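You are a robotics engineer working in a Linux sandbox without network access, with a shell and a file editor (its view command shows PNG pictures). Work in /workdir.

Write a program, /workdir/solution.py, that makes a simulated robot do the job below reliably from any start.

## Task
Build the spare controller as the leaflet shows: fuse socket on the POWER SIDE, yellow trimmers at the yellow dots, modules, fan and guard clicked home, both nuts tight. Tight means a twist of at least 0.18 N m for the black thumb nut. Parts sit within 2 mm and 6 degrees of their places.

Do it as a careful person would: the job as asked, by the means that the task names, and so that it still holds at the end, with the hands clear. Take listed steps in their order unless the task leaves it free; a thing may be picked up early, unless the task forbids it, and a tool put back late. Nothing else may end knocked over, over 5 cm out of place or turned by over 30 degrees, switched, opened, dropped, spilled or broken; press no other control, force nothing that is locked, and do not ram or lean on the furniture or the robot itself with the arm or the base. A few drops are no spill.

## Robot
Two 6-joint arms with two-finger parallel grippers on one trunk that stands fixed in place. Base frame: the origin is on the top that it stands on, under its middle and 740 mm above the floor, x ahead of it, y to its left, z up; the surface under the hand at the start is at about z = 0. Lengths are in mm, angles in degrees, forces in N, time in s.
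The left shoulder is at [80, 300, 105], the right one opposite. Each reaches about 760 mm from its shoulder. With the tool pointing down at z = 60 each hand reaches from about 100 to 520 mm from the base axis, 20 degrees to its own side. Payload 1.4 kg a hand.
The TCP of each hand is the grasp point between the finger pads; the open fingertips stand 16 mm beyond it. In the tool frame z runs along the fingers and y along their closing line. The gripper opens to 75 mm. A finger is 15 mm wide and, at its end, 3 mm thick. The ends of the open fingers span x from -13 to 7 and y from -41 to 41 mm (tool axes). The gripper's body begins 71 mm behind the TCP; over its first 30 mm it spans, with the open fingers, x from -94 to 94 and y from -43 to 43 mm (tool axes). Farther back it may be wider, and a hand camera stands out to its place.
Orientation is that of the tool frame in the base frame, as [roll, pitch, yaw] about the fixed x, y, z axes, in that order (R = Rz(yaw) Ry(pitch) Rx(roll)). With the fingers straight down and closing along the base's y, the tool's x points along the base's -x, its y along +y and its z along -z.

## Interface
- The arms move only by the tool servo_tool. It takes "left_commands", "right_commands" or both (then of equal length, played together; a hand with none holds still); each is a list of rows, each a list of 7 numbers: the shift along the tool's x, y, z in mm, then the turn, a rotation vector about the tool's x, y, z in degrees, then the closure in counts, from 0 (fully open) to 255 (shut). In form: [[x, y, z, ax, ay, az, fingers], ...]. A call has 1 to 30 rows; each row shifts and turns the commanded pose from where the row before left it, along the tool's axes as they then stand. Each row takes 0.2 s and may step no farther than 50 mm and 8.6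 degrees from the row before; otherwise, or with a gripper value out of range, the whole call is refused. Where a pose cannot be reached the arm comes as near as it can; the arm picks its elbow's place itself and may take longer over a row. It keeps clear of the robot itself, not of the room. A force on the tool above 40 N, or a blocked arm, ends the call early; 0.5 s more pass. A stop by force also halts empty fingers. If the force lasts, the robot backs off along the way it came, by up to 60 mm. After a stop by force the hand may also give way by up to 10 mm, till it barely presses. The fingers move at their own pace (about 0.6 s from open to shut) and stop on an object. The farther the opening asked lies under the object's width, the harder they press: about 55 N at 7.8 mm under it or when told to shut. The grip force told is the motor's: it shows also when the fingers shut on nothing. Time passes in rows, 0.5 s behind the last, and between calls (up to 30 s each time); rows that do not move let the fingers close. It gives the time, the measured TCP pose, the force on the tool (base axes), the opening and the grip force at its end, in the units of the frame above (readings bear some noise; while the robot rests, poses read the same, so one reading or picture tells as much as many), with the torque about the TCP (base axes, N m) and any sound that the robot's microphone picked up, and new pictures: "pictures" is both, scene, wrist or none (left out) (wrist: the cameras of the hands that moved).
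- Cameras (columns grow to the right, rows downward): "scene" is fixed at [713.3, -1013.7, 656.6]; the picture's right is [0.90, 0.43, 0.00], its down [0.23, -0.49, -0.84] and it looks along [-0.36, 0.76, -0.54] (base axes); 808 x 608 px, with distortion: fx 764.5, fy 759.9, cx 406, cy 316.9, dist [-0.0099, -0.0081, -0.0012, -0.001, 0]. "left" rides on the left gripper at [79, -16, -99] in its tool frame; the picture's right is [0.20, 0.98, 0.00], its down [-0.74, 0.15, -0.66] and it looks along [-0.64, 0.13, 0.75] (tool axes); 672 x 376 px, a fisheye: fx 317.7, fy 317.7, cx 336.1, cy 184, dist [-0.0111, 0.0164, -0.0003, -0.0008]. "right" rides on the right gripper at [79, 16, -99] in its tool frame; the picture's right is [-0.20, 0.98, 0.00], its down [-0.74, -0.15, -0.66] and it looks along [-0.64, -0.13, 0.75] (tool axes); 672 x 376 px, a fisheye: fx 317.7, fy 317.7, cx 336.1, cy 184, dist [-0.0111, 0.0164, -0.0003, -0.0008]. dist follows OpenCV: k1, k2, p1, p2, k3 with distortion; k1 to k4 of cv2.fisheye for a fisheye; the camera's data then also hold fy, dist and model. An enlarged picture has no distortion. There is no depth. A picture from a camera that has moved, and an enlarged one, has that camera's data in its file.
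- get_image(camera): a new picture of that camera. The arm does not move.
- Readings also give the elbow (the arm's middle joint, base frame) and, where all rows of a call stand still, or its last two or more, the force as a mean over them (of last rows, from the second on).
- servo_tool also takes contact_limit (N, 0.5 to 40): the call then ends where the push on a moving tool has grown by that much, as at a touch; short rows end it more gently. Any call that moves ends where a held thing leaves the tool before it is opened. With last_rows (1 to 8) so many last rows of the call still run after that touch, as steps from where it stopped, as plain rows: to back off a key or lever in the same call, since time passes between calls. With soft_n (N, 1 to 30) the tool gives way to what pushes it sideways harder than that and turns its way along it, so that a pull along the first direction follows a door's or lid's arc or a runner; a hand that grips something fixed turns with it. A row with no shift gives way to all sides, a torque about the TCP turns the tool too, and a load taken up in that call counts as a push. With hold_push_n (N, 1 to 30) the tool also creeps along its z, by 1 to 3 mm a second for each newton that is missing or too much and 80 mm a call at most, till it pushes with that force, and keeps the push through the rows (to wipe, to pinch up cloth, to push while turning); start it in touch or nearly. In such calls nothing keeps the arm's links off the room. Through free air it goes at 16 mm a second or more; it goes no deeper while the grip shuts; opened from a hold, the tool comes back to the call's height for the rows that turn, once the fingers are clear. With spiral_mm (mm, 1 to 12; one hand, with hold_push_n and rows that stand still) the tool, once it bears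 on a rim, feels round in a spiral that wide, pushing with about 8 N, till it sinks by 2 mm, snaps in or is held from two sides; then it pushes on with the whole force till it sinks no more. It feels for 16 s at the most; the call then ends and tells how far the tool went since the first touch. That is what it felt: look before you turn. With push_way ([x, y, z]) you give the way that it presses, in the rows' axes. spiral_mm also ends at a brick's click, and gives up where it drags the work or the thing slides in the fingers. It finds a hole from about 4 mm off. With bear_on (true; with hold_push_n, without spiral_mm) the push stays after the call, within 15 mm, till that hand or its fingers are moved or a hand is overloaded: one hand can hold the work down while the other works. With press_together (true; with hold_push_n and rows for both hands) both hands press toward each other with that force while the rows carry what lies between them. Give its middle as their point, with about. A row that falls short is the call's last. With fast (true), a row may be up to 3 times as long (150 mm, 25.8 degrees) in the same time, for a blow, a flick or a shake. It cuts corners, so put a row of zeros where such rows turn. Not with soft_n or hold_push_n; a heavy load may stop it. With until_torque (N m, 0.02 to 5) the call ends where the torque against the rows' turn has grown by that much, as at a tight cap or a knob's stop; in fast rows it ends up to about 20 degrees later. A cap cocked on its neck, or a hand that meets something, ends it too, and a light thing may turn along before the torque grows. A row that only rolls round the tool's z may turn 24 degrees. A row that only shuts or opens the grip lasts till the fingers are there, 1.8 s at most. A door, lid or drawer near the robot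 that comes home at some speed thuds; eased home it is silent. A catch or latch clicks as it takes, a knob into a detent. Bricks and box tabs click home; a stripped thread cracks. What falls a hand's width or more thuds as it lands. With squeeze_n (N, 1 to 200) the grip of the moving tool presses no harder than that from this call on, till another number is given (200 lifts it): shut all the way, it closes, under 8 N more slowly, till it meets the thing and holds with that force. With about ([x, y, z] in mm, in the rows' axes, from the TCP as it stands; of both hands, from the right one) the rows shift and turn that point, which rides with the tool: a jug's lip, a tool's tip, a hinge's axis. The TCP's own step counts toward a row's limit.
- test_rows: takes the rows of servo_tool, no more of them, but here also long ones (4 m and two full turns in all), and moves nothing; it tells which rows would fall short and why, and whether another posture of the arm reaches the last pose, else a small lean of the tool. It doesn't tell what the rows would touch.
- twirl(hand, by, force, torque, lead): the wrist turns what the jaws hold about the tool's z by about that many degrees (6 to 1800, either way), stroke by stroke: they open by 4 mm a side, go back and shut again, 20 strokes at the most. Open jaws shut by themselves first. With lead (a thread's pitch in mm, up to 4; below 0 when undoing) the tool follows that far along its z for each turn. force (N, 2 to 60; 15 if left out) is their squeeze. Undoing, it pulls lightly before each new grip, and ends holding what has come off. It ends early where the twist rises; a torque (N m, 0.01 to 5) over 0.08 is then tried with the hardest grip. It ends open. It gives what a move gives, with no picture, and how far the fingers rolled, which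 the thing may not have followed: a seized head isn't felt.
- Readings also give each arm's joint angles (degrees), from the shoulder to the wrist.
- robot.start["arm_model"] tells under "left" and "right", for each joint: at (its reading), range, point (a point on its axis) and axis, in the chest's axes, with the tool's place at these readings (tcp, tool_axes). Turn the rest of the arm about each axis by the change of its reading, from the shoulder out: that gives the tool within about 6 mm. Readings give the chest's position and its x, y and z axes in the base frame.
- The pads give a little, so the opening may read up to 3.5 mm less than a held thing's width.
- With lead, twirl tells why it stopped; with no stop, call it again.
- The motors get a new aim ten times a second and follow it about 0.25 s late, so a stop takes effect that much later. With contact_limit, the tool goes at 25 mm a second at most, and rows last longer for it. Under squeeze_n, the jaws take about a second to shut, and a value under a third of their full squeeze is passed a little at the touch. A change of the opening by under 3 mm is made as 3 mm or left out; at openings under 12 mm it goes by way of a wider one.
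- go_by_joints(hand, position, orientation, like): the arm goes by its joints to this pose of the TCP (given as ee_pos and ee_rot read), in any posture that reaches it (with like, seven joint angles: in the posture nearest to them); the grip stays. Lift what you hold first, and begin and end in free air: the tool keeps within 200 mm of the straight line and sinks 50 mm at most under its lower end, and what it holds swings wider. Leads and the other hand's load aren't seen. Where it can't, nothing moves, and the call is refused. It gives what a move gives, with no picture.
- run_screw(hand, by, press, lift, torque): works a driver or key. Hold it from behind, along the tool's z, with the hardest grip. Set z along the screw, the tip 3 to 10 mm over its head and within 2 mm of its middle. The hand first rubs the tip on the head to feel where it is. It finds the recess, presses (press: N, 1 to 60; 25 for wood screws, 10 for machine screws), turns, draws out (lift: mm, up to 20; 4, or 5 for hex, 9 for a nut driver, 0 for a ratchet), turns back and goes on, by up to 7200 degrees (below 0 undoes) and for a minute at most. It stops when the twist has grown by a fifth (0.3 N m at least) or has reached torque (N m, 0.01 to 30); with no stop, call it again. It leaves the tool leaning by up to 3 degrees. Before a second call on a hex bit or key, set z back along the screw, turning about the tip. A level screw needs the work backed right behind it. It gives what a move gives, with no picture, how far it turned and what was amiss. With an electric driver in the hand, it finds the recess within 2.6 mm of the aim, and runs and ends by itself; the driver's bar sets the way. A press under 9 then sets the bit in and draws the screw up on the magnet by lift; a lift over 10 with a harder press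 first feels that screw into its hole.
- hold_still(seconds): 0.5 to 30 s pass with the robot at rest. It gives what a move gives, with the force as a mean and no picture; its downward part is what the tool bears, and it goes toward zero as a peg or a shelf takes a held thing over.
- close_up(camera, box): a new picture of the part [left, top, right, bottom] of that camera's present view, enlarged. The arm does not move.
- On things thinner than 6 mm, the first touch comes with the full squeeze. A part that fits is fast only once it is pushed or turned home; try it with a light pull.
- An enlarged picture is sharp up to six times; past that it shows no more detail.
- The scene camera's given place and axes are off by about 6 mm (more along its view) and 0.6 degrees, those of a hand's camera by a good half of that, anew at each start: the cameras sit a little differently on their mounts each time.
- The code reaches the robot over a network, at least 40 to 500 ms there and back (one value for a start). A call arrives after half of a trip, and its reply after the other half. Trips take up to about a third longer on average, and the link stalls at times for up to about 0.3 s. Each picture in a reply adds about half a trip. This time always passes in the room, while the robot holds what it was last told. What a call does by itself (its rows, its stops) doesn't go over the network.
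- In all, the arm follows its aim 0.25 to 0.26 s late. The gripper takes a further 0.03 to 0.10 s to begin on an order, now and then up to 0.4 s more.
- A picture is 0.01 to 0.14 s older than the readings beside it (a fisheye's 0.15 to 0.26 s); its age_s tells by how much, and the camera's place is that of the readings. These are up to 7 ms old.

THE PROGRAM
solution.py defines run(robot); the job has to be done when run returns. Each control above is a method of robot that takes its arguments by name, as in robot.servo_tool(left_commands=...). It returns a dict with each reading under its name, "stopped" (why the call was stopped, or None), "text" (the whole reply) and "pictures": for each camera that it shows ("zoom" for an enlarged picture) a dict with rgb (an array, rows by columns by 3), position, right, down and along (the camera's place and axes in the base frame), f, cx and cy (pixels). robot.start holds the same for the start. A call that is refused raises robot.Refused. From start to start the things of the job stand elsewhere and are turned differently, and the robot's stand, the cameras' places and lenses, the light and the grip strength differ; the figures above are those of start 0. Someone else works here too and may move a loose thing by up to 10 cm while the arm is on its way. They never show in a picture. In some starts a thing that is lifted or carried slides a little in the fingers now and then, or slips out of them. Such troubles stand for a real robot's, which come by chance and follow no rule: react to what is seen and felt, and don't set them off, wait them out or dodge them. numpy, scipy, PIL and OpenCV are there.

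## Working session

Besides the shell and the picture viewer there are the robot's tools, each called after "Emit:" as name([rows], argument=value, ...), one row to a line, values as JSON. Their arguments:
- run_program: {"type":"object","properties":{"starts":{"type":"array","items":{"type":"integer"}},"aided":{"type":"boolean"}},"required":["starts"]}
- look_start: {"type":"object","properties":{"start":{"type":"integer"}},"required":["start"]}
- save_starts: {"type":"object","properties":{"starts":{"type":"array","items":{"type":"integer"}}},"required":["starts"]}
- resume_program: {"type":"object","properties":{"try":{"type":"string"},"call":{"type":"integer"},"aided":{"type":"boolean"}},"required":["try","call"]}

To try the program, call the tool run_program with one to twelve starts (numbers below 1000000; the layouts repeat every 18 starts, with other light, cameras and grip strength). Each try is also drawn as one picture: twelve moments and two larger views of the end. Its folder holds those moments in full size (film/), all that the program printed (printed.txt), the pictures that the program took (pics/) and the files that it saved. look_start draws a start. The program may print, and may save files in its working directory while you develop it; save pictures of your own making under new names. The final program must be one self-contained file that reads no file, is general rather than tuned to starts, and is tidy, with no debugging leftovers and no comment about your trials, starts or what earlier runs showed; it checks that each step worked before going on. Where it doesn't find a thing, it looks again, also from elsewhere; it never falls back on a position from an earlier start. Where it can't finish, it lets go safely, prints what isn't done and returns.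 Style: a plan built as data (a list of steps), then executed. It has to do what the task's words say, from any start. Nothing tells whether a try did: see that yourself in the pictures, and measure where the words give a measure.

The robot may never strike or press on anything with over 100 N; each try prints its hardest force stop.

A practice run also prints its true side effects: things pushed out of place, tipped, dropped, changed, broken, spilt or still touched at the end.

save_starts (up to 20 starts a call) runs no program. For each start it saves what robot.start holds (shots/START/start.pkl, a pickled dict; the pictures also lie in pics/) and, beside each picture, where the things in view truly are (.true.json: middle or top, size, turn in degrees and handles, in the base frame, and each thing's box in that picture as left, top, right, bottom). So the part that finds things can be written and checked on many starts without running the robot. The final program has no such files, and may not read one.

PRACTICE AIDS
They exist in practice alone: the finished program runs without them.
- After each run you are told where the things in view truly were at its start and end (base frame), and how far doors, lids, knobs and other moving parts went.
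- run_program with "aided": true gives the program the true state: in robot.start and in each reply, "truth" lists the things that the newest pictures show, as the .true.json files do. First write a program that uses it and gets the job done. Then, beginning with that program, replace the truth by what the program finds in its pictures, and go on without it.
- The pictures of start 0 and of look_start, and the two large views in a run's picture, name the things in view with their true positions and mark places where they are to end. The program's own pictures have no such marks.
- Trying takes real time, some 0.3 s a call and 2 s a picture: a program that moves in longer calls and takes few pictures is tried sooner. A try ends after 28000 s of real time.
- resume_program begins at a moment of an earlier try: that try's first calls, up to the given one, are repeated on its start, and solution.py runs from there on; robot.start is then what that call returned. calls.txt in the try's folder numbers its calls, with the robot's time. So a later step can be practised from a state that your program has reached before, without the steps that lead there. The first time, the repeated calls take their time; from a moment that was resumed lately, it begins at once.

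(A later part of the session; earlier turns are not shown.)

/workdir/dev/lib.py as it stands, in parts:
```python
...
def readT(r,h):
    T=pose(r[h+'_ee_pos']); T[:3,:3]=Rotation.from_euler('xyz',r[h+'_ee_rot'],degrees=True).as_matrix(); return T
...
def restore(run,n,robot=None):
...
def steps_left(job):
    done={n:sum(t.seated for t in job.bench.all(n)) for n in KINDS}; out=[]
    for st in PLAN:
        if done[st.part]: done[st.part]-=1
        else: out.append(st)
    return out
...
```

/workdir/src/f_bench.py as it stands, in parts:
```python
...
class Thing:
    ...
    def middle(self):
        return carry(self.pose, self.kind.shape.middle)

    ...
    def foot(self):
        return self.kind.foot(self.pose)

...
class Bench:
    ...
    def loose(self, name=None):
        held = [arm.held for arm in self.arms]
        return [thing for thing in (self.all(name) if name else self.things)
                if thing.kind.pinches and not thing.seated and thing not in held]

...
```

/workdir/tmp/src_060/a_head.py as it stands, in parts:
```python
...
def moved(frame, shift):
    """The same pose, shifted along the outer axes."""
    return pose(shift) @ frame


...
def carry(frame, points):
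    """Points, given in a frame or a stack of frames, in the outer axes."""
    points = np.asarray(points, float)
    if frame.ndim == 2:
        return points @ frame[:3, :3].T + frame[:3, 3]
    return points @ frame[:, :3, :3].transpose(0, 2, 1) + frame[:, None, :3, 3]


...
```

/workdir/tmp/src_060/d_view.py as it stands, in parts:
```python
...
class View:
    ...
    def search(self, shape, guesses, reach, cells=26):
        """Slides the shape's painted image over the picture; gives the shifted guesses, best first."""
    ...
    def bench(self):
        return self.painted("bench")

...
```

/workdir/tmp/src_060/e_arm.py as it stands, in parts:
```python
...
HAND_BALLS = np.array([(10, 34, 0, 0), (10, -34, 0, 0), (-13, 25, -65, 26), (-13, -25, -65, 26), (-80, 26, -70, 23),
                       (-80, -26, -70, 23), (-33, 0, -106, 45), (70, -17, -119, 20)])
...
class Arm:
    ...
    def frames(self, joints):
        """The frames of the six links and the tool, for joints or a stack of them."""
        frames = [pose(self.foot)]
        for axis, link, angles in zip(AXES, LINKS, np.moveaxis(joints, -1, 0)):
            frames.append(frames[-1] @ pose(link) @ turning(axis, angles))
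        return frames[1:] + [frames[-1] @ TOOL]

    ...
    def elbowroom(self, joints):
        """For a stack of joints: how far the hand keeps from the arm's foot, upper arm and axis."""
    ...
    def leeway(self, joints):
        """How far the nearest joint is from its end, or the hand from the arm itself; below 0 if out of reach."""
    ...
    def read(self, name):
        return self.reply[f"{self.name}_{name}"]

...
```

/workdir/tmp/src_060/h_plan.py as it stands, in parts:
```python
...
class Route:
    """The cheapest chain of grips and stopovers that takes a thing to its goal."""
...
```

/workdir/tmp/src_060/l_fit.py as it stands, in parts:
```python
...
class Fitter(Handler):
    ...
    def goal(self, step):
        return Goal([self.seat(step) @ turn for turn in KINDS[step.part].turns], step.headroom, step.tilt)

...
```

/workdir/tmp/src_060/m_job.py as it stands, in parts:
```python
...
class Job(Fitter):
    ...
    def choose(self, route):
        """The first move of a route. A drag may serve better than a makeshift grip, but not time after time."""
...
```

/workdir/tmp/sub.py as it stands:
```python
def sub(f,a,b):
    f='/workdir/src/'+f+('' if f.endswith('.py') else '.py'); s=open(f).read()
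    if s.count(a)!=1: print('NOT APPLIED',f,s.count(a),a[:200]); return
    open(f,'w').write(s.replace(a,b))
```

Emit:
run_program(starts=[0,1,3,6,7,11,12,15])

```text
start 0: the program ran to its end; ended at 3213 s after 1230 calls; force stops 0; side effects: none; picture: runs/062_start0/film.png
truly, at the start (base frame, mm): circuit board middle [185.0, -197.0, 10.0], turned 51.0 degrees; blue hood middle [299.0, 84.0, 23.0], turned 129.0 degrees; motor driver middle [565.0, -261.0, 8.0], turned 27.0 degrees; motor driver middle [651.0, -318.0, 8.0], turned 49.0 degrees; motor driver middle [757.0, -340.0, 8.0], turned -166.0 degrees; motor driver middle [428.0, -218.0, 12.0], turned -117.0 degrees; motor driver middle [378.0, -226.0, 12.0], turned -53.0 degrees; red fuse middle [318.0, -395.0, 4.0], turned 168.0 degrees; terminal block middle [402.0, -76.0, 7.0], turned -18.0 degrees; radio module middle [385.0, -460.0, 8.0], turned 175.0 degrees; black fan middle [570.0, -146.0, 10.0], turned 113.0 degrees; white fan guard middle [644.0, -247.0, 5.0], turned 147.0 degrees; black thumb nut middle [465.0, -36.0, 8.0], turned -20.0 degrees; black thumb nut middle [393.0, -315.0, 8.0], turned 164.0 degrees; leaflet middle [611.0, 45.0, 133.0], turned -45.0 degrees; stepper motor middle [-123.0, 228.0, 36.0], turned 55.0 degrees
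truly, at the end (base frame, mm): circuit board middle [385.0, -180.0, 20.0], turned -45.0 degrees; blue hood middle [385.0, -181.0, 38.0], turned 135.0 degrees; motor driver middle [386.0, -143.0, 24.0], turned -45.0 degrees; motor driver middle [423.0, -179.0, 24.0], turned -45.0 degrees; motor driver middle [441.0, -198.0, 24.0], turned -45.0 degrees; motor driver middle [368.0, -124.0, 24.0], turned -45.0 degrees; terminal block middle [360.0, -205.0, 23.0], turned -45.0 degrees; black fan middle [385.0, -181.0, 61.0], turned -45.0 degrees; white fan guard middle [385.0, -181.0, 69.0], turned 135.0 degrees; black thumb nut middle [337.0, -132.0, 58.0], turned 93.0 degrees; black thumb nut middle [433.0, -228.0, 58.0], turned -32.0 degrees; leaflet middle [-192.0, 558.0, 133.0], turned -45.0 degrees; blue motor plate middle [-211.0, 298.0, 6.0], turned -49.0 degrees; roller base middle [-375.0, 375.0, 51.0], turned -45.0 degrees; stepper motor middle [-123.0, 228.0, 36.0], turned 55.0 degrees
board: dropped on purpose
driver 1: dropped on purpose
driver 3: dropped on purpose
radio: dropped on purpose
terminal block: dropped on purpose
fuse: dropped on purpose
hood: dropped on purpose
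guard: the fingers missed the guard
nut 2: dropped on purpose
The controller is built.

start 1: the program ran to its end; ended at 2980 s after 1397 calls; force stops 0; side effects: none; picture: runs/062_start1/film.png
truly, at the start (base frame, mm): circuit board middle [121.0, 44.0, 16.0], turned 129.0 degrees; blue hood middle [340.0, 220.0, 23.0], turned 20.0 degrees; motor driver middle [229.0, -155.0, 8.0], turned -111.0 degrees; motor driver middle [701.0, -306.0, 8.0], turned -30.0 degrees; motor driver middle [691.0, -411.0, 8.0], turned -97.0 degrees; motor driver middle [438.0, -394.0, 8.0], turned 47.0 degrees; motor driver middle [379.0, -267.0, 8.0], turned -31.0 degrees; red fuse middle [522.0, -237.0, 4.0], turned -82.0 degrees; terminal block middle [357.0, -172.0, 11.0], turned -19.0 degrees; radio module middle [591.0, -540.0, 8.0], turned 141.0 degrees; black fan middle [622.0, -205.0, 10.0], turned 105.0 degrees; white fan guard middle [762.0, -269.0, 5.0], turned 64.0 degrees; black thumb nut middle [451.0, -105.0, 8.0], turned 85.0 degrees; black thumb nut middle [468.0, -41.0, 8.0], turned -59.0 degrees; leaflet middle [611.0, 45.0, 133.0], turned -45.0 degrees; l-shaped letter middle [718.0, -562.0, 9.0], turned 125.0 degrees
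truly, at the end (base frame, mm): circuit board middle [385.0, -180.0, 20.0], turned -45.0 degrees; blue hood middle [385.0, -181.0, 38.0], turned 135.0 degrees; motor driver middle [422.0, -179.0, 24.0], turned -45.0 degrees; motor driver middle [440.0, -198.0, 24.0], turned -45.0 degrees; red fuse middle [328.0, -171.0, 24.0], turned -46.0 degrees; black fan middle [385.0, -181.0, 61.0], turned 135.0 degrees; white fan guard middle [385.0, -181.0, 69.0], turned 45.0 degrees; black thumb nut middle [337.0, -132.0, 58.0], turned -89.0 degrees; black thumb nut middle [433.0, -228.0, 58.0], turned -141.0 degrees; blue motor plate middle [-211.0, 298.0, 6.0], turned -49.0 degrees; stepper motor middle [-123.0, 228.0, 36.0], turned 55.0 degrees
board: dropped on purpose
driver 2: dropped on purpose
driver 3: dropped on purpose
driver 5: dropped on purpose
radio: dropped on purpose
fuse: dropped on purpose
hood: dropped on purpose
fan: dropped on purpose
nut 1: dropped on purpose
nut 2: dropped on purpose
The controller is built.

start 3: the program ran to its end; ended at 939 s after 351 calls; force stops 0; side effects: none; picture: runs/062_start3/film.png
truly, at the start (base frame, mm): circuit board middle [105.0, 568.0, 10.0], turned -6.0 degrees; blue hood middle [404.0, 720.0, 23.0], turned -71.0 degrees; motor driver middle [164.0, 317.0, 8.0], turned 135.0 degrees; motor driver middle [445.0, 112.0, 8.0], turned -136.0 degrees; motor driver middle [479.0, 258.0, 8.0], turned -130.0 degrees; motor driver middle [165.0, 52.0, 8.0], turned -112.0 degrees; red fuse middle [134.0, 428.0, 4.0], turned 90.0 degrees; terminal block middle [309.0, 381.0, 16.0], turned 76.0 degrees; radio module middle [182.0, 239.0, 8.0], turned -28.0 degrees; black fan middle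 [432.0, 337.0, 10.0], turned 70.0 degrees; white fan guard middle [389.0, 193.0, 5.0], turned 84.0 degrees; black thumb nut middle [433.0, 526.0, 8.0], turned -2.0 degrees; black thumb nut middle [429.0, 469.0, 8.0], turned 171.0 degrees; routed sign board middle [295.0, -400.0, 9.0], turned -90.0 degrees; o-shaped letter middle [430.0, -135.0, 9.0], turned -70.0 degrees; e-shaped letter middle [345.0, -135.0, 9.0], turned -115.0 degrees
truly, at the end (base frame, mm): circuit board middle [294.0, 449.0, 20.0], turned -90.0 degrees; blue hood middle [404.0, 720.0, 23.0], turned -71.0 degrees; motor driver middle [322.0, 501.0, 24.0], turned -90.0 degrees; motor driver middle [445.0, 112.0, 8.0], turned -136.0 degrees; motor driver middle [321.0, 475.0, 24.0], turned -90.0 degrees; motor driver middle [131.0, 210.0, 10.0], turned -51.0 degrees; red fuse middle [134.0, 428.0, 4.0], turned 90.0 degrees; terminal block middle [171.0, 699.0, 11.0], turned -169.0 degrees; radio module middle [182.0, 239.0, 8.0], turned -28.0 degrees; black fan middle [432.0, 337.0, 10.0], turned 70.0 degrees; white fan guard middle [389.0, 193.0, 5.0], turned 84.0 degrees; black thumb nut middle [433.0, 526.0, 8.0], turned -2.0 degrees; black thumb nut middle [429.0, 469.0, 8.0], turned 171.0 degrees
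driver 1: the left arm was stopped: out of reach
driver 2: dropped on purpose
driver 3: the right arm was stopped: out of reach
driver 3: the right arm was stopped: out of reach
driver 3: the right arm was stopped: out of reach
driver 3: the right arm was stopped: out of reach
driver 3: the right arm was stopped: out of reach
Not done: driver 3, driver 4, driver 5, radio, terminal block, fuse, hood, fan, guard, nut 1, nut 2

start 6: the program ran to its end; ended at 2684 s after 1282 calls; force stops 0; side effects: none; picture: runs/062_start6/film.png
truly, at the start (base frame, mm): circuit board middle [159.0, 655.0, 10.0], turned -82.0 degrees; blue hood middle [414.0, 862.0, 23.0], turned 74.0 degrees; motor driver middle [419.0, 338.0, 8.0], turned 144.0 degrees; motor driver middle [378.0, 264.0, 8.0], turned -99.0 degrees; motor driver middle [383.0, 555.0, 8.0], turned -51.0 degrees; motor driver middle [280.0, 500.0, 12.0], turned 84.0 degrees; motor driver middle [373.0, 139.0, 8.0], turned -50.0 degrees; red fuse middle [104.0, 430.0, 4.0], turned 59.0 degrees; terminal block middle [465.0, 621.0, 7.0], turned -151.0 degrees; radio module middle [205.0, 180.0, 8.0], turned 169.0 degrees; black fan middle [376.0, 419.0, 10.0], turned -69.0 degrees; white fan guard middle [478.0, 200.0, 5.0], turned 88.0 degrees; black thumb nut middle [389.0, 613.0, 8.0], turned 41.0 degrees; black thumb nut middle [474.0, 510.0, 8.0], turned 98.0 degrees; routed sign board middle [295.0, -300.0, 9.0], turned -90.0 degrees; leaflet middle [599.0, -300.0, 133.0], turned -90.0 degrees
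truly, at the end (base frame, mm): circuit board middle [295.0, 550.0, 20.0], turned -90.0 degrees; blue hood middle [294.0, 549.0, 39.0], turned 90.0 degrees; motor driver middle [322.0, 550.0, 24.0], turned -90.0 degrees; motor driver middle [322.0, 524.0, 24.0], turned -89.0 degrees; motor driver middle [322.0, 602.0, 24.0], turned -90.0 degrees; motor driver middle [322.0, 576.0, 24.0], turned -89.0 degrees; motor driver middle [323.0, 498.0, 24.0], turned -90.0 degrees; red fuse middle [263.0, 595.0, 23.0], turned 90.0 degrees; terminal block middle [260.0, 549.0, 23.0], turned 90.0 degrees; black fan middle [294.0, 549.0, 61.0], turned 0.0 degrees; white fan guard middle [294.0, 549.0, 69.0], turned 0.0 degrees; black thumb nut middle [295.0, 482.0, 58.0], turned 90.0 degrees; black thumb nut middle [485.0, 526.0, 8.0], turned 98.0 degrees
driver 1: dropped on purpose
driver 4: dropped on purpose
radio: dropped on purpose
terminal block: dropped on purpose
fuse: dropped on purpose
hood: dropped on purpose
fan: dropped on purpose
guard: dropped on purpose
nut 2: the nut cannot be taken hold of
nut 2: the nut is not to be made out
nut 2: the nut is not to be made out
nut 2: the nut is not to be made out
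nut 2: the nut is not to be made out
Not done: nut 2

start 7: the program ran to its end; ended at 3270 s after 1458 calls; force stops 0; side effects: none; picture: runs/062_start7/film.png
truly, at the start (base frame, mm): circuit board middle [232.0, -125.0, 17.0], turned 49.0 degrees; blue hood middle [255.0, 108.0, 23.0], turned -36.0 degrees; motor driver middle [416.0, -381.0, 8.0], turned -131.0 degrees; motor driver middle [357.0, -47.0, 8.0], turned 162.0 degrees; motor driver middle [586.0, -513.0, 8.0], turned 84.0 degrees; motor driver middle [301.0, -241.0, 8.0], turned 32.0 degrees; motor driver middle [437.0, -274.0, 8.0], turned 153.0 degrees; red fuse middle [321.0, -370.0, 4.0], turned -21.0 degrees; terminal block middle [529.0, -529.0, 7.0], turned -142.0 degrees; radio module middle [632.0, -188.0, 8.0], turned -122.0 degrees; black fan middle [717.0, -217.0, 10.0], turned -34.0 degrees; white fan guard middle [719.0, -406.0, 5.0], turned -142.0 degrees; black thumb nut middle [427.0, 28.0, 8.0], turned 82.0 degrees; black thumb nut middle [548.0, -252.0, 8.0], turned 169.0 degrees; leaflet middle [611.0, 45.0, 133.0], turned -45.0 degrees; l-shaped letter middle [718.0, -562.0, 9.0], turned 125.0 degrees
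truly, at the end (base frame, mm): circuit board middle [386.0, -180.0, 20.0], turned -45.0 degrees; blue hood middle [386.0, -181.0, 38.0], turned 134.0 degrees; motor driver middle [368.0, -124.0, 24.0], turned -45.0 degrees; radio module middle [395.0, -235.0, 23.0], turned -44.0 degrees; black fan middle [386.0, -181.0, 61.0], turned -136.0 degrees; white fan guard middle [386.0, -181.0, 69.0], turned 44.0 degrees; black thumb nut middle [337.0, -132.0, 58.0], turned 94.0 degrees; black thumb nut middle [433.0, -228.0, 58.0], turned -134.0 degrees; leaflet middle [-192.0, 558.0, 133.0], turned -45.0 degrees; blue motor plate middle [-211.0, 298.0, 6.0], turned -49.0 degrees; stepper motor middle [-123.0, 228.0, 36.0], turned 55.0 degrees
board: dropped on purpose
board: the board is not where it was
driver 2: dropped on purpose
driver 4: dropped on purpose
driver 5: the fingers missed the driver
terminal block: dropped on purpose
fuse: dropped on purpose
fan: dropped on purpose
guard: dropped on purpose
nut 1: dropped on purpose
nut 2: dropped on purpose
The controller is built.

start 11: the program ran to its end; ended at 2760 s after 1267 calls; force stops 0; side effects: none; picture: runs/062_start11/film.png
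truly, at the start (base frame, mm): circuit board middle [138.0, 111.0, 10.0], turned 88.0 degrees; blue hood middle [385.0, 349.0, 23.0], turned -83.0 degrees; motor driver middle [463.0, -218.0, 8.0], turned -82.0 degrees; motor driver middle [234.0, -72.0, 8.0], turned 163.0 degrees; motor driver middle [149.0, -6.0, 8.0], turned -174.0 degrees; motor driver middle [460.0, -285.0, 8.0], turned 175.0 degrees; motor driver middle [103.0, -56.0, 8.0], turned -154.0 degrees; red fuse middle [361.0, -64.0, 4.0], turned 137.0 degrees; terminal block middle [475.0, -39.0, 7.0], turned -132.0 degrees; radio module middle [155.0, -110.0, 8.0], turned 161.0 degrees; black fan middle [436.0, -109.0, 10.0], turned 170.0 degrees; white fan guard middle [382.0, -337.0, 5.0], turned 111.0 degrees; black thumb nut middle [418.0, 102.0, 8.0], turned -90.0 degrees; black thumb nut middle [451.0, 23.0, 8.0], turned 155.0 degrees; t-shaped letter middle [345.0, -455.0, 9.0], turned 175.0 degrees; l-shaped letter middle [260.0, -455.0, 9.0], turned 80.0 degrees
truly, at the end (base frame, mm): circuit board middle [295.0, 50.0, 20.0], turned -90.0 degrees; blue hood middle [295.0, 51.0, 38.0], turned 90.0 degrees; motor driver middle [322.0, 24.0, 24.0], turned -90.0 degrees; red fuse middle [262.0, 96.0, 24.0], turned 90.0 degrees; terminal block middle [260.0, 50.0, 23.0], turned -90.0 degrees; black fan middle [295.0, 51.0, 61.0], turned 0.0 degrees; white fan guard middle [295.0, 51.0, 69.0], turned 180.0 degrees; black thumb nut middle [295.0, 118.0, 58.0], turned -94.0 degrees; black thumb nut middle [295.0, -18.0, 58.0], turned -37.0 degrees
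driver 1: dropped on purpose
driver 4: dropped on purpose
driver 5: dropped on purpose
radio: dropped on purpose
terminal block: dropped on purpose
fuse: dropped on purpose
hood: dropped on purpose
fan: dropped on purpose
nut 1: dropped on purpose
nut 2: dropped on purpose
The controller is built.

start 12: the program ran to its end; ended at 2522 s after 1153 calls; force stops 0; side effects: none; picture: runs/062_start12/film.png
truly, at the start (base frame, mm): circuit board middle [252.0, 606.0, 18.0], turned 7.0 degrees; blue hood middle [499.0, 682.0, 23.0], turned -29.0 degrees; motor driver middle [195.0, 345.0, 8.0], turned 52.0 degrees; motor driver middle [302.0, 310.0, 12.0], turned 105.0 degrees; motor driver middle [96.0, 64.0, 8.0], turned -122.0 degrees; motor driver middle [353.0, 446.0, 8.0], turned 108.0 degrees; motor driver middle [173.0, 418.0, 8.0], turned -108.0 degrees; red fuse middle [194.0, 82.0, 4.0], turned -74.0 degrees; terminal block middle [254.0, -35.0, 7.0], turned 125.0 degrees; radio module middle [143.0, 148.0, 8.0], turned -89.0 degrees; black fan middle [449.0, 199.0, 10.0], turned -21.0 degrees; white fan guard middle [431.0, 65.0, 5.0], turned -15.0 degrees; black thumb nut middle [452.0, 499.0, 8.0], turned -2.0 degrees; black thumb nut middle [409.0, 302.0, 8.0], turned 114.0 degrees; o-shaped letter middle [430.0, -235.0, 9.0], turned -70.0 degrees; e-shaped letter middle [345.0, -235.0, 9.0], turned -115.0 degrees
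truly, at the end (base frame, mm): circuit board middle [295.0, 349.0, 20.0], turned -90.0 degrees; blue hood middle [294.0, 350.0, 38.0], turned 90.0 degrees; motor driver middle [322.0, 375.0, 24.0], turned -90.0 degrees; motor driver middle [322.0, 401.0, 24.0], turned -89.0 degrees; motor driver middle [322.0, 323.0, 24.0], turned -90.0 degrees; black fan middle [294.0, 350.0, 61.0], turned 180.0 degrees; white fan guard middle [294.0, 350.0, 69.0], turned 180.0 degrees; black thumb nut middle [295.0, 282.0, 58.0], turned 131.0 degrees; black thumb nut middle [295.0, 418.0, 58.0], turned -33.0 degrees
board: dropped on purpose
driver 1: dropped on purpose
driver 1: the driver is not where it was
driver 4: dropped on purpose
driver 5: dropped on purpose
radio: dropped on purpose
radio: the fingers missed the radio
terminal block: dropped on purpose
hood: dropped on purpose
nut 2: dropped on purpose
The controller is built.

start 15: the program ran to its end; ended at 2860 s after 1098 calls; force stops 0; side effects: none; picture: runs/062_start15/film.png
truly, at the start (base frame, mm): circuit board middle [166.0, -94.0, 20.0], turned -20.0 degrees; blue hood middle [377.0, 158.0, 23.0], turned -160.0 degrees; motor driver middle [438.0, -413.0, 8.0], turned 84.0 degrees; motor driver middle [455.0, -605.0, 8.0], turned 144.0 degrees; motor driver middle [511.0, -538.0, 8.0], turned 147.0 degrees; motor driver middle [348.0, -378.0, 8.0], turned 84.0 degrees; motor driver middle [593.0, -585.0, 8.0], turned 130.0 degrees; red fuse middle [374.0, -543.0, 4.0], turned -4.0 degrees; terminal block middle [381.0, -286.0, 11.0], turned 170.0 degrees; radio module middle [670.0, -512.0, 8.0], turned -37.0 degrees; black fan middle [559.0, -292.0, 10.0], turned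 -97.0 degrees; white fan guard middle [660.0, -401.0, 5.0], turned -22.0 degrees; black thumb nut middle [470.0, -123.0, 8.0], turned 57.0 degrees; black thumb nut middle [486.0, -187.0, 8.0], turned 75.0 degrees; leaflet middle [644.0, -62.0, 133.0], turned -47.0 degrees
truly, at the end (base frame, mm): circuit board middle [385.0, -250.0, 20.0], turned -45.0 degrees; blue hood middle [377.0, 158.0, 23.0], turned -160.0 degrees; motor driver middle [386.0, -213.0, 24.0], turned -45.0 degrees; motor driver middle [423.0, -250.0, 24.0], turned -45.0 degrees; motor driver middle [404.0, -231.0, 24.0], turned -45.0 degrees; motor driver middle [368.0, -194.0, 24.0], turned -45.0 degrees; motor driver middle [441.0, -268.0, 24.0], turned -45.0 degrees; red fuse middle [374.0, -543.0, 4.0], turned -4.0 degrees; terminal block middle [351.0, -242.0, 22.0], turned -157.0 degrees; radio module middle [395.0, -306.0, 22.0], turned 135.0 degrees; black fan middle [559.0, -292.0, 10.0], turned -97.0 degrees; white fan guard middle [660.0, -401.0, 5.0], turned -22.0 degrees; black thumb nut middle [470.0, -123.0, 8.0], turned 57.0 degrees; black thumb nut middle [486.0, -187.0, 8.0], turned 75.0 degrees; leaflet middle [-192.0, 487.0, 133.0], turned -45.0 degrees
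driver 1: dropped on purpose
driver 2: dropped on purpose
driver 3: dropped on purpose
driver 4: dropped on purpose
radio: dropped on purpose
terminal block: dropped on purpose
terminal block: the terminal block is nowhere to be found
terminal block: the terminal block is nowhere to be found
terminal block: the terminal block is nowhere to be found
terminal block: the terminal block is nowhere to be found
Not done: terminal block, fuse, hood, fan, guard, nut 1, nut 2
```

```bash
cd /workdir; grep -v -E 'spot ' runs/062_start3/log.txt | grep -E 'out of reach|STOPPED|TROUBLE|route driver|short' | cut -c1-330 | tail -18; grep -n -B3 -A22 "^--- 30[0-9] " runs/062_start3/replies.txt | head -0; sed -n '/def follow/,/def settle/p' src/e_arm.py
```

```text
219 route driver left  [  2.8   8.   14.   46.  159.3 513.5  11. ]
231    >  servo_tool stopped in row 11 (left hand): the force on the tool changed by as much as was asked; the commanded pose now lies on the row's line, as far along as the tool got STOPPED stopped in row 11 (left hand): the force on the tool changed by as much as was asked; the commanded pose now lies on the row's line, as far
237 route driver left  [  1.3   8.   14.    0.  163.7 541.2  12.1]
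284 route driver right  [3002.4    8.8   22.    44.2  155.2  250.     8. ]
287    >  servo_tool right hand out of reach, approached as far as the arm can: row 5 (row 5: the arm would meet the robot's body; short by 11.0 mm and 0.0 degrees)
287 TROUBLE driver 3  the right arm was stopped: out of reach @ persist>fit>fetch>take>pick>close_on>go>go
308 route driver right  [905.3   7.8  16.2  35.  146.4 206.   10.3]
315    >  servo_tool right hand out of reach, approached as far as the arm can: row 11 (row 11: the arm would meet the robot's body; short by 10.0 mm and 0.0 degrees)
315 TROUBLE driver 3  the right arm was stopped: out of reach @ persist>fit>fetch>take>pick>reach_for>travel>go>go
323 route driver right  [905.8   7.8  16.2  35.  148.5 207.2  10.3]
325    >  servo_tool right hand out of reach, approached as far as the arm can: row 11 (row 11: the arm would meet the robot's body; short by 12.0 mm and 0.0 degrees)
325 TROUBLE driver 3  the right arm was stopped: out of reach @ persist>fit>fetch>take>pick>reach_for>travel>go>go
333 route driver right  [905.8   7.8  16.2  17.  147.8 205.2  10.3]
334    >  servo_tool right hand out of reach, approached as far as the arm can: row 21 (row 21: the arm would meet the robot's body; short by 6.0 mm and 1.0 degrees)
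334 TROUBLE driver 3  the right arm was stopped: out of reach @ persist>fit>fetch>take>pick>reach_for>travel>go>go
341 route driver right  [905.9   7.8  16.2  32.  148.7 205.   10.3]
343    >  servo_tool right hand out of reach, approached as far as the arm can: row 11 (row 11: the arm would meet the robot's body; short by 11.0 mm and 0.0 degrees)
343 TROUBLE driver 3  the right arm was stopped: out of reach @ persist>fit>fetch>take>pick>reach_for>travel>go>go
    def follow(self, path, stride=45.0, **options):
        """Goes through these joints by rows no longer than the stride; False if the call ended early."""
        if not np.isfinite(path).all():
            raise Trouble(f"the {self.name} arm is too short")
        if self.command is None:
            self.relax()
        path = [self.read_joints] + [joints - self.trim for joints in path]
        commands = [joints + self.lead(self.command, joints - last) for last, joints in zip(path, path[1:])]
        rows = []
        for command in np.clip(commands, -ENDS, ENDS):
            for count in itertools.count(1):
                tools = self.tool_at(np.linspace(self.command, command, count + 1))
                steps = np.array([np.r_[step[:3, 3], turn_of(step)] for step in inv(tools[:-1]) @ tools[1:]])
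                if norm(steps[:, :3], axis=1).max() <= stride and norm(steps[:, 3:], axis=1).max() <= 8.4:
                    break
            rows += list(steps)
            self.command = command
        return all(self.send(rows[first:first + 30], **options) for first in range(0, len(rows), 30))

    def settle(self, joints, within=0.5, tries=3):
```

```bash
cd /workdir && sed -n 1,165p src/e_arm.py | sed -n '1,48p;84,160p'; grep -h "would meet" runs/0[3-6]*/log.txt | wc -l;  grep -l "would meet" runs/0[3-6]*/log.txt | tr '\n' ' '
```

```text
# ---------------------------------------------------------------- arms

# Joints: turn, shoulder, elbow, wrist pitch, wrist side, roll; the axis of each and the link before it.
AXES = (2, 1, 1, 1, 0, 2)
LINKS = ((0, 0, 0), (20, 0, 105), (0, 0, 264), (-60, 0, 245), (0, 0, 74), (0, 0, 0))
TOOL = pose((44, 0, 166.3))
# The left arm's ranges. Turned farther inward it would meet the pole; stretched farther, it sways.
LOWEST, HIGHEST = np.array([-91, -86, 36, -86, -86, -117.0]), np.array([140, 116, 172, 87, 86, 117.0])
ENDS = np.array([180, 180, 180, 87, 87, 118])
SAG = np.array([0, 0.15, 0.08, 0, 0, 0])
FRICTION = np.array([0.17, 0.65, 0.38, 0.22, 0.27, 0.25])
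FULL_OPENING = 75.0
FOLDED, PARKED = np.array([0, -20, 60, 85, 0, 0.0]), np.array([135, 0, 55, 85, 0, 0.0])
FINGER_TIP = np.array([0.55, 0, 16])
# Sections of a finger: z, then its span in x and, from the opening outward, in y.
FINGER = ((16, -4.7, 5.8, 0.06, 2.8), (-11, -31.8, 6.1, 0.6, 7.4), (-26, -50, 6.6, 1.6, 13.2),
          (-46, -93, 7.2, 2.9, 23), (-66, -93, 8, 3, 31))
# Balls that fill the left hand: middle and radius.
HAND_BALLS = np.array([(10, 34, 0, 0), (10, -34, 0, 0), (-13, 25, -65, 26), (-13, -25, -65, 26), (-80, 26, -70, 23),
                       (-80, -26, -70, 23), (-33, 0, -106, 45), (70, -17, -119, 20)])


def turning(axis, angles):
    """A stack of turns about one of the three axes."""
    frames = np.tile(np.eye(4), np.shape(angles) + (1, 1))
    i, j = (axis + 1) % 3, (axis + 2) % 3
    frames[..., i, i] = frames[..., j, j] = np.cos(np.radians(angles))
    frames[..., j, i] = np.sin(np.radians(angles))
    frames[..., i, j] = -frames[..., j, i]
    return frames


def fingers(opening):
    solids = []
    for side in both(1):
        rings = [box((x0, x1), sorted((side * (opening / 2 + y0), side * (opening / 2 + y1))), (z, z), "black").top
                 for z, x0, x1, y0, y1 in FINGER]
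        solids += [Solid(foot, top, "black") for top, foot in zip(rings, rings[1:])]
    return solids


def hand_body(side):
    """Plate, motor and camera, in the tool frame."""
    camera = box(span(11.5), span(15, -16 * side), span(11.5), "other")
    return [box((-94, 8), span(43), (-85, -58), "other"), box((-92, -72), span(15), (-102, -80), "other"),
            rod(-44, 0, 33, (-200, -80), "other", 8), box((-15, 85), span(12, -8 * side), (-118, -103), "other"),
class Arm:
    """One arm. Its joints and poses are the true ones, as far as its trim is known."""

    def __init__(self, robot, name):
        self.robot, self.name, self.side = robot, name, 1 if name == "left" else -1
        self.foot = np.array([60.0, 300.0 * self.side, 0.0])
        self.reply, self.lens = robot.start, robot.start["pictures"][name]
        self.trim = np.zeros(6)
        self.mount = self.given_mount = inv(self.read_pose) @ camera_pose(self.lens)
        self.grey = grey_tone(self.lens["rgb"])
        self.parked = PARKED * (self.side, 1, 1, 1, 1, 1)
        self.command, self.closure, self.calibrated = None, 0, False
        self.held, self.hold = None, None       # the thing in the hand, and its pose in the tool frame

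    def frames(self, joints):
        """The frames of the six links and the tool, for joints or a stack of them."""
        frames = [pose(self.foot)]
        for axis, link, angles in zip(AXES, LINKS, np.moveaxis(joints, -1, 0)):
            frames.append(frames[-1] @ pose(link) @ turning(axis, angles))
        return frames[1:] + [frames[-1] @ TOOL]

    def tool_at(self, joints):
        return self.frames(joints)[-1]

    def solve(self, tools):
        """The joints for a tool pose or a stack of them; not numbers where the arm is too short."""
        wrist = (tools @ inv(TOOL))[..., :3, 3] - self.foot - 105 * UP
        turn = np.degrees(np.arctan2(wrist[..., 1], wrist[..., 0]))
        tools = turning(2, -turn) @ tools
        side = -np.degrees(np.arcsin(np.clip(tools[..., 1, 2], -1, 1)))
        pitch = np.arctan2(tools[..., 0, 2], tools[..., 2, 2]) % (2 * np.pi)
        out = norm(wrist[..., :2], axis=-1) - 20 - 74 * np.sin(pitch)
        up = wrist[..., 2] - 74 * np.cos(pitch)
        upper, fore = 264, np.hypot(60, 245)
        cosine = (out ** 2 + up ** 2 - upper ** 2 - fore ** 2) / (2 * upper * fore)
        bend = np.arccos(np.where(abs(cosine) < 0.985, cosine, np.nan))
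        shoulder = np.degrees(np.arctan2(out, up) - np.arctan2(fore * np.sin(bend), upper + fore * cosine))
        elbow, pitch = np.degrees(bend + np.arctan2(60, 245)), np.degrees(pitch)
        rolled = turning(0, -side) @ turning(1, -pitch) @ tools
        roll = np.degrees(np.arctan2(rolled[..., 1, 0], rolled[..., 0, 0]))
        return np.stack([turn, shoulder, elbow, pitch - shoulder - elbow, side, roll], -1)

    def elbowroom(self, joints):
        """For a stack of joints: how far the hand keeps from the arm's foot, upper arm and axis."""
        frames = self.frames(joints)
        middles = HAND_BALLS[:, :3] * (1, self.side, 1)
        foot = norm(np.maximum(abs(carry(frames[-1], middles) - self.foot) - (42, 116, 76), 0), axis=2)
        upper = norm(np.minimum(carry(inv(frames[1]) @ frames[-1], middles) - (14.5, 0, 0), (1e3, 1e3, 0)), axis=2)
        return np.minimum((np.minimum(foot, upper - 35) - HAND_BALLS[:, 3]).min(1) - 4,
                          (inv(frames[0]) @ frames[4])[:, 0, 3] - 50)

    def leeway(self, joints):
        """How far the nearest joint is from its end, or the hand from the arm itself; below 0 if out of reach."""
        stack = np.atleast_2d(joints - self.trim)
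        mirrored = stack * (self.side, 1, 1, 1, 1, 1)
        leeway = np.nan_to_num(np.minimum(mirrored - LOWEST, HIGHEST - mirrored).min(1), nan=-99)
        folded = (leeway > 0) & (stack[:, 2] > 95)
        if folded.any():
            leeway[folded] = np.minimum(leeway[folded], self.elbowroom(stack[folded]) / 2)
        return leeway.reshape(joints.shape[:-1])

    def bodies(self, joints):
        """The shapes that make up the arm, with their poses."""
        frames = self.frames(joints)
        return [*zip(ARM_LINKS, frames), (Shape(hand_body(self.side) + fingers(self.opening)), frames[-1])]

    def above(self, tool, height):
        """Joints so far above a tool pose."""
        return self.rise(self.solve(tool), height)[-1]

    def rise(self, joints, height):
        """Joints on a way up from these: straight up where the arm can, else by the shoulder or the elbow."""
        path, steps = [joints], int(np.ceil(height / 8))
        for _ in range(steps):
            last, frames = path[-1], self.frames(path[-1])
            options = [self.solve(moved(frames[-1], height / steps * UP))]
            for joint in (1, 2):
22
runs/034_start12/log.txt runs/034_start4/log.txt runs/043_start39/log.txt runs/046_start95/log.txt runs/046_start96/log.txt runs/062_start3/log.txt 
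```

```bash
cd /workdir && python - <<'EOF'
import re,glob
for f in sorted(glob.glob('runs/0[3-6]*/replies.txt')):
    t=open(f).read()
    for blk in t.split('--- ')[1:]:
        m=re.search(r'(left|right) hand out of reach[^\n]*',blk)
        if m:
            h=m.group(1)
            print(f.split('/')[1],blk.split()[0],h,re.search(h+r'_ee_pos: (.*)',blk).group(1),re.search(h+r'_joint angles: (.*)',blk).group(1),re.sub(r'.*?\(row \d+: ','',m.group(0))[:75])
EOF
```

```text
032_start11 670 right [-39.8, -333.3, 333.0] [78.4, -87.1, 0.0, 95.1, 85.8, 70.7, 60.1] joint 2, 4 at its end (1 is at the shoulder); short by 22.0 mm and 6.0 degr
032_start11 672 right [-40.3, -334.8, 329.5] [78.5, -86.9, 0.0, 94.7, 87.5, 70.8, 61.9] joint 2, 4 at its end (1 is at the shoulder); short by 3.0 mm and 4.0 degre
032_start11 674 right [-40.5, -334.5, 328.9] [78.4, -86.9, 0.0, 94.8, 87.5, 70.7, 62.0] joint 2, 4 at its end (1 is at the shoulder); short by 5.0 mm and 7.0 degre
032_start11 676 right [-40.3, -332.9, 327.6] [78.4, -86.9, 0.0, 95.3, 87.5, 70.7, 62.4] joint 2, 4 at its end (1 is at the shoulder); short by 5.0 mm and 7.0 degre
032_start11 678 right [-40.6, -331.9, 326.8] [78.3, -86.9, 0.0, 95.5, 87.6, 70.7, 62.6] joint 2, 4 at its end (1 is at the shoulder); short by 6.0 mm and 7.0 degre
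032_start11 680 right [-40.6, -331.8, 326.7] [78.3, -86.9, 0.0, 95.6, 87.6, 70.7, 62.9] joint 2, 4 at its end (1 is at the shoulder); short by 6.0 mm and 8.0 degre
032_start11 682 right [-40.0, -331.3, 326.4] [78.5, -86.9, 0.0, 95.8, 87.6, 70.8, 63.2] joint 2, 4 at its end (1 is at the shoulder); short by 5.0 mm and 7.0 degre
034_start12 227 left [121.8, 398.7, 167.8] [2.9, -53.6, 0.0, 130.2, 84.6, 127.1, -2.1] the arm would meet the robot's body; short by 2.0 mm and 8.0 degrees)
034_start12 242 left [255.6, 299.8, 380.3] [3.2, -22.5, 0.0, 65.3, 87.6, 93.4, -0.8] joint 4 at its end (1 is at the shoulder); short by 14.0 mm and 2.0 degrees
034_start4 170 left [145.2, 408.8, 65.7] [-71.2, -32.5, 0.0, 141.3, 71.4, 89.4, 92.0] the arm would meet the robot's body; short by 4.0 mm and 0.0 degrees)
034_start4 183 left [143.8, 411.8, 28.5] [-63.5, -30.3, 0.0, 148.0, 62.9, 96.1, 100.5] the arm would meet the robot's body; short by 4.0 mm and 0.0 degrees)
034_start4 191 left [141.0, 387.0, 100.7] [-51.0, -29.5, 0.0, 131.2, 73.5, 86.5, -2.3] the arm would meet the robot's body; short by 6.0 mm and 7.0 degrees)
034_start4 210 left [138.3, 391.5, 82.9] [-43.5, -21.5, 0.0, 132.1, 72.0, 91.7, -10.2] the arm would meet the robot's body; short by 2.0 mm and 8.0 degrees)
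034_start4 233 left [180.3, 470.0, 74.1] [-87.1, -28.8, 0.0, 146.6, 45.5, 36.1, -61.9] the arm would meet the robot's body; short by 7.0 mm and 0.0 degrees)
034_start4 237 left [179.0, 470.0, 72.6] [-87.4, -28.0, 0.0, 146.5, 46.0, 36.0, -63.0] the arm would meet the robot's body; short by 17.0 mm and 0.0 degrees)
034_start4 241 left [179.9, 469.2, 74.4] [-87.3, -28.5, 0.0, 146.4, 46.2, 35.9, -62.3] the arm would meet the robot's body; short by 15.0 mm and 0.0 degrees)
034_start4 245 left [178.5, 470.6, 73.5] [-87.7, -28.0, 0.0, 146.3, 46.2, 36.0, -63.0] the arm would meet the robot's body; short by 16.0 mm and 0.0 degrees)
034_start4 247 left [178.8, 471.4, 72.6] [-87.6, -28.0, 0.0, 146.5, 45.7, 36.0, -63.0] the arm would meet the robot's body; short by 3.0 mm and 0.0 degrees)
040_start22 626 right [88.3, -163.6, 439.6] [91.9, -33.3, 0.0, 60.5, 85.5, 102.9, 5.9] joint 4 at its end (1 is at the shoulder); short by 31.0 mm and 5.0 degrees
040_start30 1072 left [247.6, 372.7, 371.7] [-18.2, -21.5, 0.0, 66.5, 87.6, 91.8, -6.7] joint 4 at its end (1 is at the shoulder); short by 23.0 mm and 7.0 degrees
041_start21 118 left [254.9, 412.4, 324.3] [-27.1, -16.3, 0.0, 72.9, 87.3, 90.2, -13.8] joint 4 at its end (1 is at the shoulder); short by 21.0 mm and 4.0 degrees
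041_start21 120 left [247.7, 405.6, 348.2] [-27.0, -18.8, 0.0, 69.7, 87.2, 90.5, -9.6] joint 4 at its end (1 is at the shoulder); short by 24.0 mm and 5.0 degrees
041_start21 122 left [241.8, 398.0, 369.5] [-26.0, -20.6, 0.0, 66.5, 87.3, 91.4, -5.2] joint 4 at its end (1 is at the shoulder); short by 24.0 mm and 5.0 degrees
041_start21 124 left [238.7, 393.0, 376.9] [-26.2, -21.5, 0.0, 65.4, 87.4, 90.7, -3.5] joint 4 at its end (1 is at the shoulder); short by 10.0 mm and 2.0 degrees
041_start21 126 left [236.4, 390.7, 381.4] [-26.6, -22.0, 0.0, 64.8, 87.5, 90.0, -3.1] joint 4 at its end (1 is at the shoulder); short by 6.0 mm and 2.0 degrees)
041_start21 128 left [234.6, 390.2, 383.1] [-26.7, -22.3, 0.0, 64.6, 87.5, 89.9, -3.0] joint 4 at its end (1 is at the shoulder); short by 5.0 mm and 2.0 degrees)
041_start21 130 left [231.7, 389.9, 384.5] [-27.1, -22.9, 0.0, 64.8, 87.5, 89.8, -3.0] joint 4 at its end (1 is at the shoulder); short by 4.0 mm and 2.0 degrees)
041_start21 132 left [229.7, 389.0, 385.3] [-26.8, -23.4, 0.0, 64.9, 87.5, 90.4, -2.6] joint 4 at its end (1 is at the shoulder); short by 7.0 mm and 3.0 degrees)
041_start21 134 left [228.9, 389.4, 385.6] [-27.3, -23.5, 0.0, 64.9, 87.5, 90.0, -2.7] joint 4 at its end (1 is at the shoulder); short by 8.0 mm and 3.0 degrees)
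041_start21 136 left [227.1, 388.7, 386.1] [-26.9, -23.7, 0.0, 64.7, 87.8, 90.7, -2.2] joint 4 at its end (1 is at the shoulder); short by 9.0 mm and 3.0 degrees)
041_start21 138 left [230.0, 390.3, 385.2] [-27.4, -23.0, 0.0, 64.5, 87.8, 90.1, -2.2] joint 4 at its end (1 is at the shoulder); short by 6.0 mm and 2.0 degrees)
043_start39 148 left [166.6, 321.0, 72.4] [7.2, -22.0, 0.0, 136.1, 73.6, 92.2, -38.7] the arm would meet the robot's body; short by 6.0 mm and 0.0 degrees)
043_start39 715 left [167.6, 361.6, 100.0] [21.8, -21.3, 0.0, 138.2, 80.0, 115.0, -42.8] the arm would meet the robot's body; short by 24.0 mm and 0.0 degrees)
043_start39 723 left [156.6, 359.3, 90.9] [10.5, -15.1, 0.0, 134.9, 81.1, 106.0, -45.2] the arm would meet the robot's body; short by 16.0 mm and 0.0 degrees)
046_start91 62 right [96.9, -168.4, 426.0] [92.4, -35.6, 0.0, 64.9, 85.5, 100.5, -16.4] joint 4 at its end (1 is at the shoulder); short by 24.0 mm and 7.0 degrees
046_start95 345 right [137.8, -244.8, 99.0] [16.6, -36.3, 0.0, 135.2, 77.2, 84.8, 20.8] the arm would meet the robot's body; short by 4.0 mm and 4.0 degrees)
046_start95 389 right [188.0, -280.5, 96.7] [-33.8, -33.7, 0.0, 139.5, 73.8, 69.3, 43.7] the arm would meet the robot's body; short by 9.0 mm and 0.0 degrees)
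046_start96 613 left [97.7, 431.5, 24.5] [-68.4, -0.6, 0.0, 133.5, 61.8, 90.0, -17.8] the arm would meet the robot's body; short by 4.0 mm and 0.0 degrees)
062_start3 99 left [166.4, 320.3, 75.4] [6.8, -22.1, 0.0, 135.3, 74.6, 91.7, -39.6] the arm would meet the robot's body; short by 4.0 mm and 0.0 degrees)
062_start3 287 right [131.5, 253.6, 58.5] [74.3, 51.0, 0.0, 52.8, 50.2, 49.5, -54.1] the arm would meet the robot's body; short by 11.0 mm and 0.0 degrees)
062_start3 315 right [113.9, 216.5, 78.6] [87.6, 35.3, 0.0, 72.9, 40.6, 110.3, 37.6] the arm would meet the robot's body; short by 10.0 mm and 0.0 degrees)
062_start3 325 right [113.5, 218.2, 78.4] [87.6, 35.5, 0.0, 72.7, 40.3, 110.1, 37.4] the arm would meet the robot's body; short by 12.0 mm and 0.0 degrees)
062_start3 334 right [117.7, 222.0, 79.7] [83.4, 52.3, 0.0, 39.4, 68.3, 98.2, 37.0] the arm would meet the robot's body; short by 6.0 mm and 1.0 degrees)
062_start3 343 right [115.3, 215.9, 71.2] [86.8, 38.2, 0.0, 68.6, 45.0, 108.2, 37.5] the arm would meet the robot's body; short by 11.0 mm and 0.0 degrees)
```

```bash
cd /workdir && grep -n "^STAND\|^ARM_LINKS" -A6 src/e_arm.py | head -30; cat > tmp/h2.py <<'EOF'
import sys; sys.path.insert(0,'/workdir/dev')
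from lib import *
job=restore('062_start3',sorted(int(f[:-4]) for f in os.listdir('/workdir/runs/062_start3/c'))[-1])
L,R=job.arms
def conv(j): return np.array([j[0],j[1],j[3],j[4],j[5]-90,j[6]])
import inspect
print(R.reply['right_joint angles'],R.read_joints)
for blk in open('/workdir/runs/062_start3/replies.txt').read().split('--- ')[1:]:
    m=re.search(r'(left|right) hand out of reach[^\n]*',blk)
    if m:
        h=m.group(1); a=L if h=='left' else R
        g=lambda k: eval(re.search(h+'_'+k+r': (.*)',blk).group(1))
        T=readT({h+'_ee_pos':g('ee_pos'),h+'_ee_rot':g('ee_rot')},h)
        mid=carry(T,HAND_BALLS[:,:3]*(1,a.side,1))
        print(blk.split()[0],h,norm(np.maximum(abs(mid-L.foot)-(42,116,76),0),axis=1)-HAND_BALLS[:,3],mid[np.argmin(norm(mid[:,:2]-L.foot[:2],axis=1))])
EOF
python tmp/h2.py
```

```text
52:ARM_LINKS = [Shape(solids) for solids in (
53-    [rod(0, 0, 48, (0, 140), "other", 8)], [box(span(40), span(42), (-40, 300), "other")],
54-    [box((-92, 40), span(44), (-40, 70), "other"), box((-92, -28), span(34), (0, 280), "other")],
55-    [box((-48, 40), span(44), (-40, 110), "other")], [box(span(42), span(38), (-36, 60), "other")])]
56:STAND = Shape([
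57-    rod(0, 0, 54, (0, 45), "other"), rod(0, 0, 42, (0, 140), "other", 8),
58-    shifted(pose((0, 0, 90), (0, -18, 0)), rod(0, 0, 28, (0, 480), "other", 8)),
59-    rod(-143, 0, 26, (530, 645), "other", 8), rod(-140, 0, 62, (640, 720), "other", 8),
60-    *[box(span(37, 60), span(101, y), (0, 3), "other") for y in both(300)]])
61-
62-
[-134.6, 0.0, 0.0, 55.4, 84.7, 90.4, 0.4] [-134.61    0.04   55.4    84.76    0.42    0.38]
99 left [ 82.15  33.19  90.8   64.24 134.52 101.92  97.25 108.62] [135.07 304.11  78.87]
287 right [ 57.47  11.77  56.99  28.5   76.1   65.84  60.13 102.98] [110.55 235.79 164.42]
315 right [30.26  0.   36.48 38.45 93.44 86.27 62.13 56.48] [ 83.64 234.67  75.45]
325 right [30.02  0.   35.94 38.25 93.08 86.1  61.83 55.53] [ 83.14 236.21  75.33]
334 right [33.32  3.54 47.04 45.24 98.07 83.82 70.52 77.38] [ 86.6  238.99  79.54]
343 right [31.55  0.   31.86 32.4  88.26 78.05 56.81 55.26] [ 84.83 233.74  68.16]
```

```bash
cd /workdir/tmp && cat > e13.py <<'EOF'
from sub import sub
sub('e_arm','''        """For a stack of joints: how far the hand keeps from the arm's foot, upper arm and axis."""''','''        """For a stack of joints: how far the hand keeps from both arms' feet, and from its own upper arm and axis."""''')
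sub('e_arm','''        foot = norm(np.maximum(abs(carry(frames[-1], middles) - self.foot) - (42, 116, 76), 0), axis=2)
''','''        own, other = (norm(np.maximum(abs(carry(frames[-1], middles) - foot) - (42, 116, 76), 0), axis=2)
                      for foot in (self.foot, self.foot * (1, -1, 1)))
''')
sub('e_arm','''(np.minimum(foot, upper - 35) - HAND_BALLS[:, 3])''','''(np.min([own, other - 12, upper - 35], 0) - HAND_BALLS[:, 3])''')
sub('e_arm','''        folded = (leeway > 0) & (stack[:, 2] > 95)
        if folded.any():
            leeway[folded] = np.minimum(leeway[folded], self.elbowroom(stack[folded]) / 2)
''','''        cramped = (leeway > 0) & ((stack[:, 2] > 95) | (mirrored[:, 0] < -65))
        if cramped.any():
            leeway[cramped] = np.minimum(leeway[cramped], self.elbowroom(stack[cramped]) / 2)
''')
EOF
python e13.py; cd ..; grep -E 'choose|CHECKP' runs/062_start3/log.txt | cut -c1-100 | tail -12; for d in runs/05[014]_start{111,129,147} ; do [ -d $d ] && { echo $d; grep -E "route driver|drag " $d/log.txt | grep -E ' 1[45][0-9]\.[0-9]? +2[45][0-9]\.' | cut -c1-120; }; done; cat > tmp/h3.py <<'EOF'
import sys; sys.path.insert(0,'/workdir/dev')
from lib import *
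job=restore('062_start3',sorted(int(f[:-4]) for f in os.listdir('/workdir/runs/062_start3/c'))[-1])
st=steps_left(job)[0]
for p in [(155,250),(148,205)]:
    th=min(job.bench.loose('driver'),key=lambda t:norm(t.middle[:2]-(155,250)))
    th.pose=moved(th.pose,np.r_[np.array(p)-th.middle[:2],0]); th.error=1.5
    for seed in range(3):
        r=Route(job.bench,th,job.goal(st),job.random); m=job.choose(r); job.drags=0
        print(p,type(m).__name__,m and (m.cost,(m.arm if isinstance(m,Drag) else m.room.arm).name, m.shift if isinstance(m,Drag) else LAST[0]))
EOF
python tmp/h3.py
```

```text
35 choose  [-1.    4.71  0.  ]
76 CHECKPOINT board held  [wall 366 cpu 83 mem 317] t=187
93 CHECKPOINT board offered  [wall 403 cpu 88 mem 317] t=216
95 CHECKPOINT board done  [wall 412 cpu 90 mem 317] t=216
153 CHECKPOINT driver 1 held  [wall 669 cpu 151 mem 317] t=364
170 CHECKPOINT driver 1 offered  [wall 701 cpu 154 mem 317] t=391
170 CHECKPOINT driver 1 done  [wall 701 cpu 154 mem 317] t=391
248 CHECKPOINT driver 2 held  [wall 1119 cpu 246 mem 317] t=584
264 CHECKPOINT driver 2 offered  [wall 1205 cpu 253 mem 317] t=613
264 CHECKPOINT driver 2 done  [wall 1205 cpu 253 mem 317] t=613
284 choose  [-1. -1.  0.]
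293 choose  [5.72 5.42 0.  ]
runs/050_start129
329 drag driver left  [ 11.7 -48.2   0.   17.  156.7 247.    8. ]
runs/054_start147
264 choose  [5.86 5.23 0.  ]
(155, 250) Drag (np.float64(5.230968476194108), 'left', array([  9.58, -68.18,   0.  ]))
264 choose  [5.65 5.21 0.  ]
(155, 250) Drag (np.float64(5.209882118287785), 'left', array([ 11.77, -53.2 ,   0.  ]))
264 choose  [5.67 5.28 0.  ]
(155, 250) Drag (np.float64(5.282380451384013), 'left', array([ 31.1 , -68.32,   0.  ]))
(148, 205) Pick (np.float64(4.441692366658444), 'left', np.float64(4.441692366658444))
(148, 205) Pick (np.float64(4.443900117535983), 'left', np.float64(4.443900117535983))
(148, 205) Pick (np.float64(4.3480268640242326), 'left', np.float64(4.3480268640242326))
```

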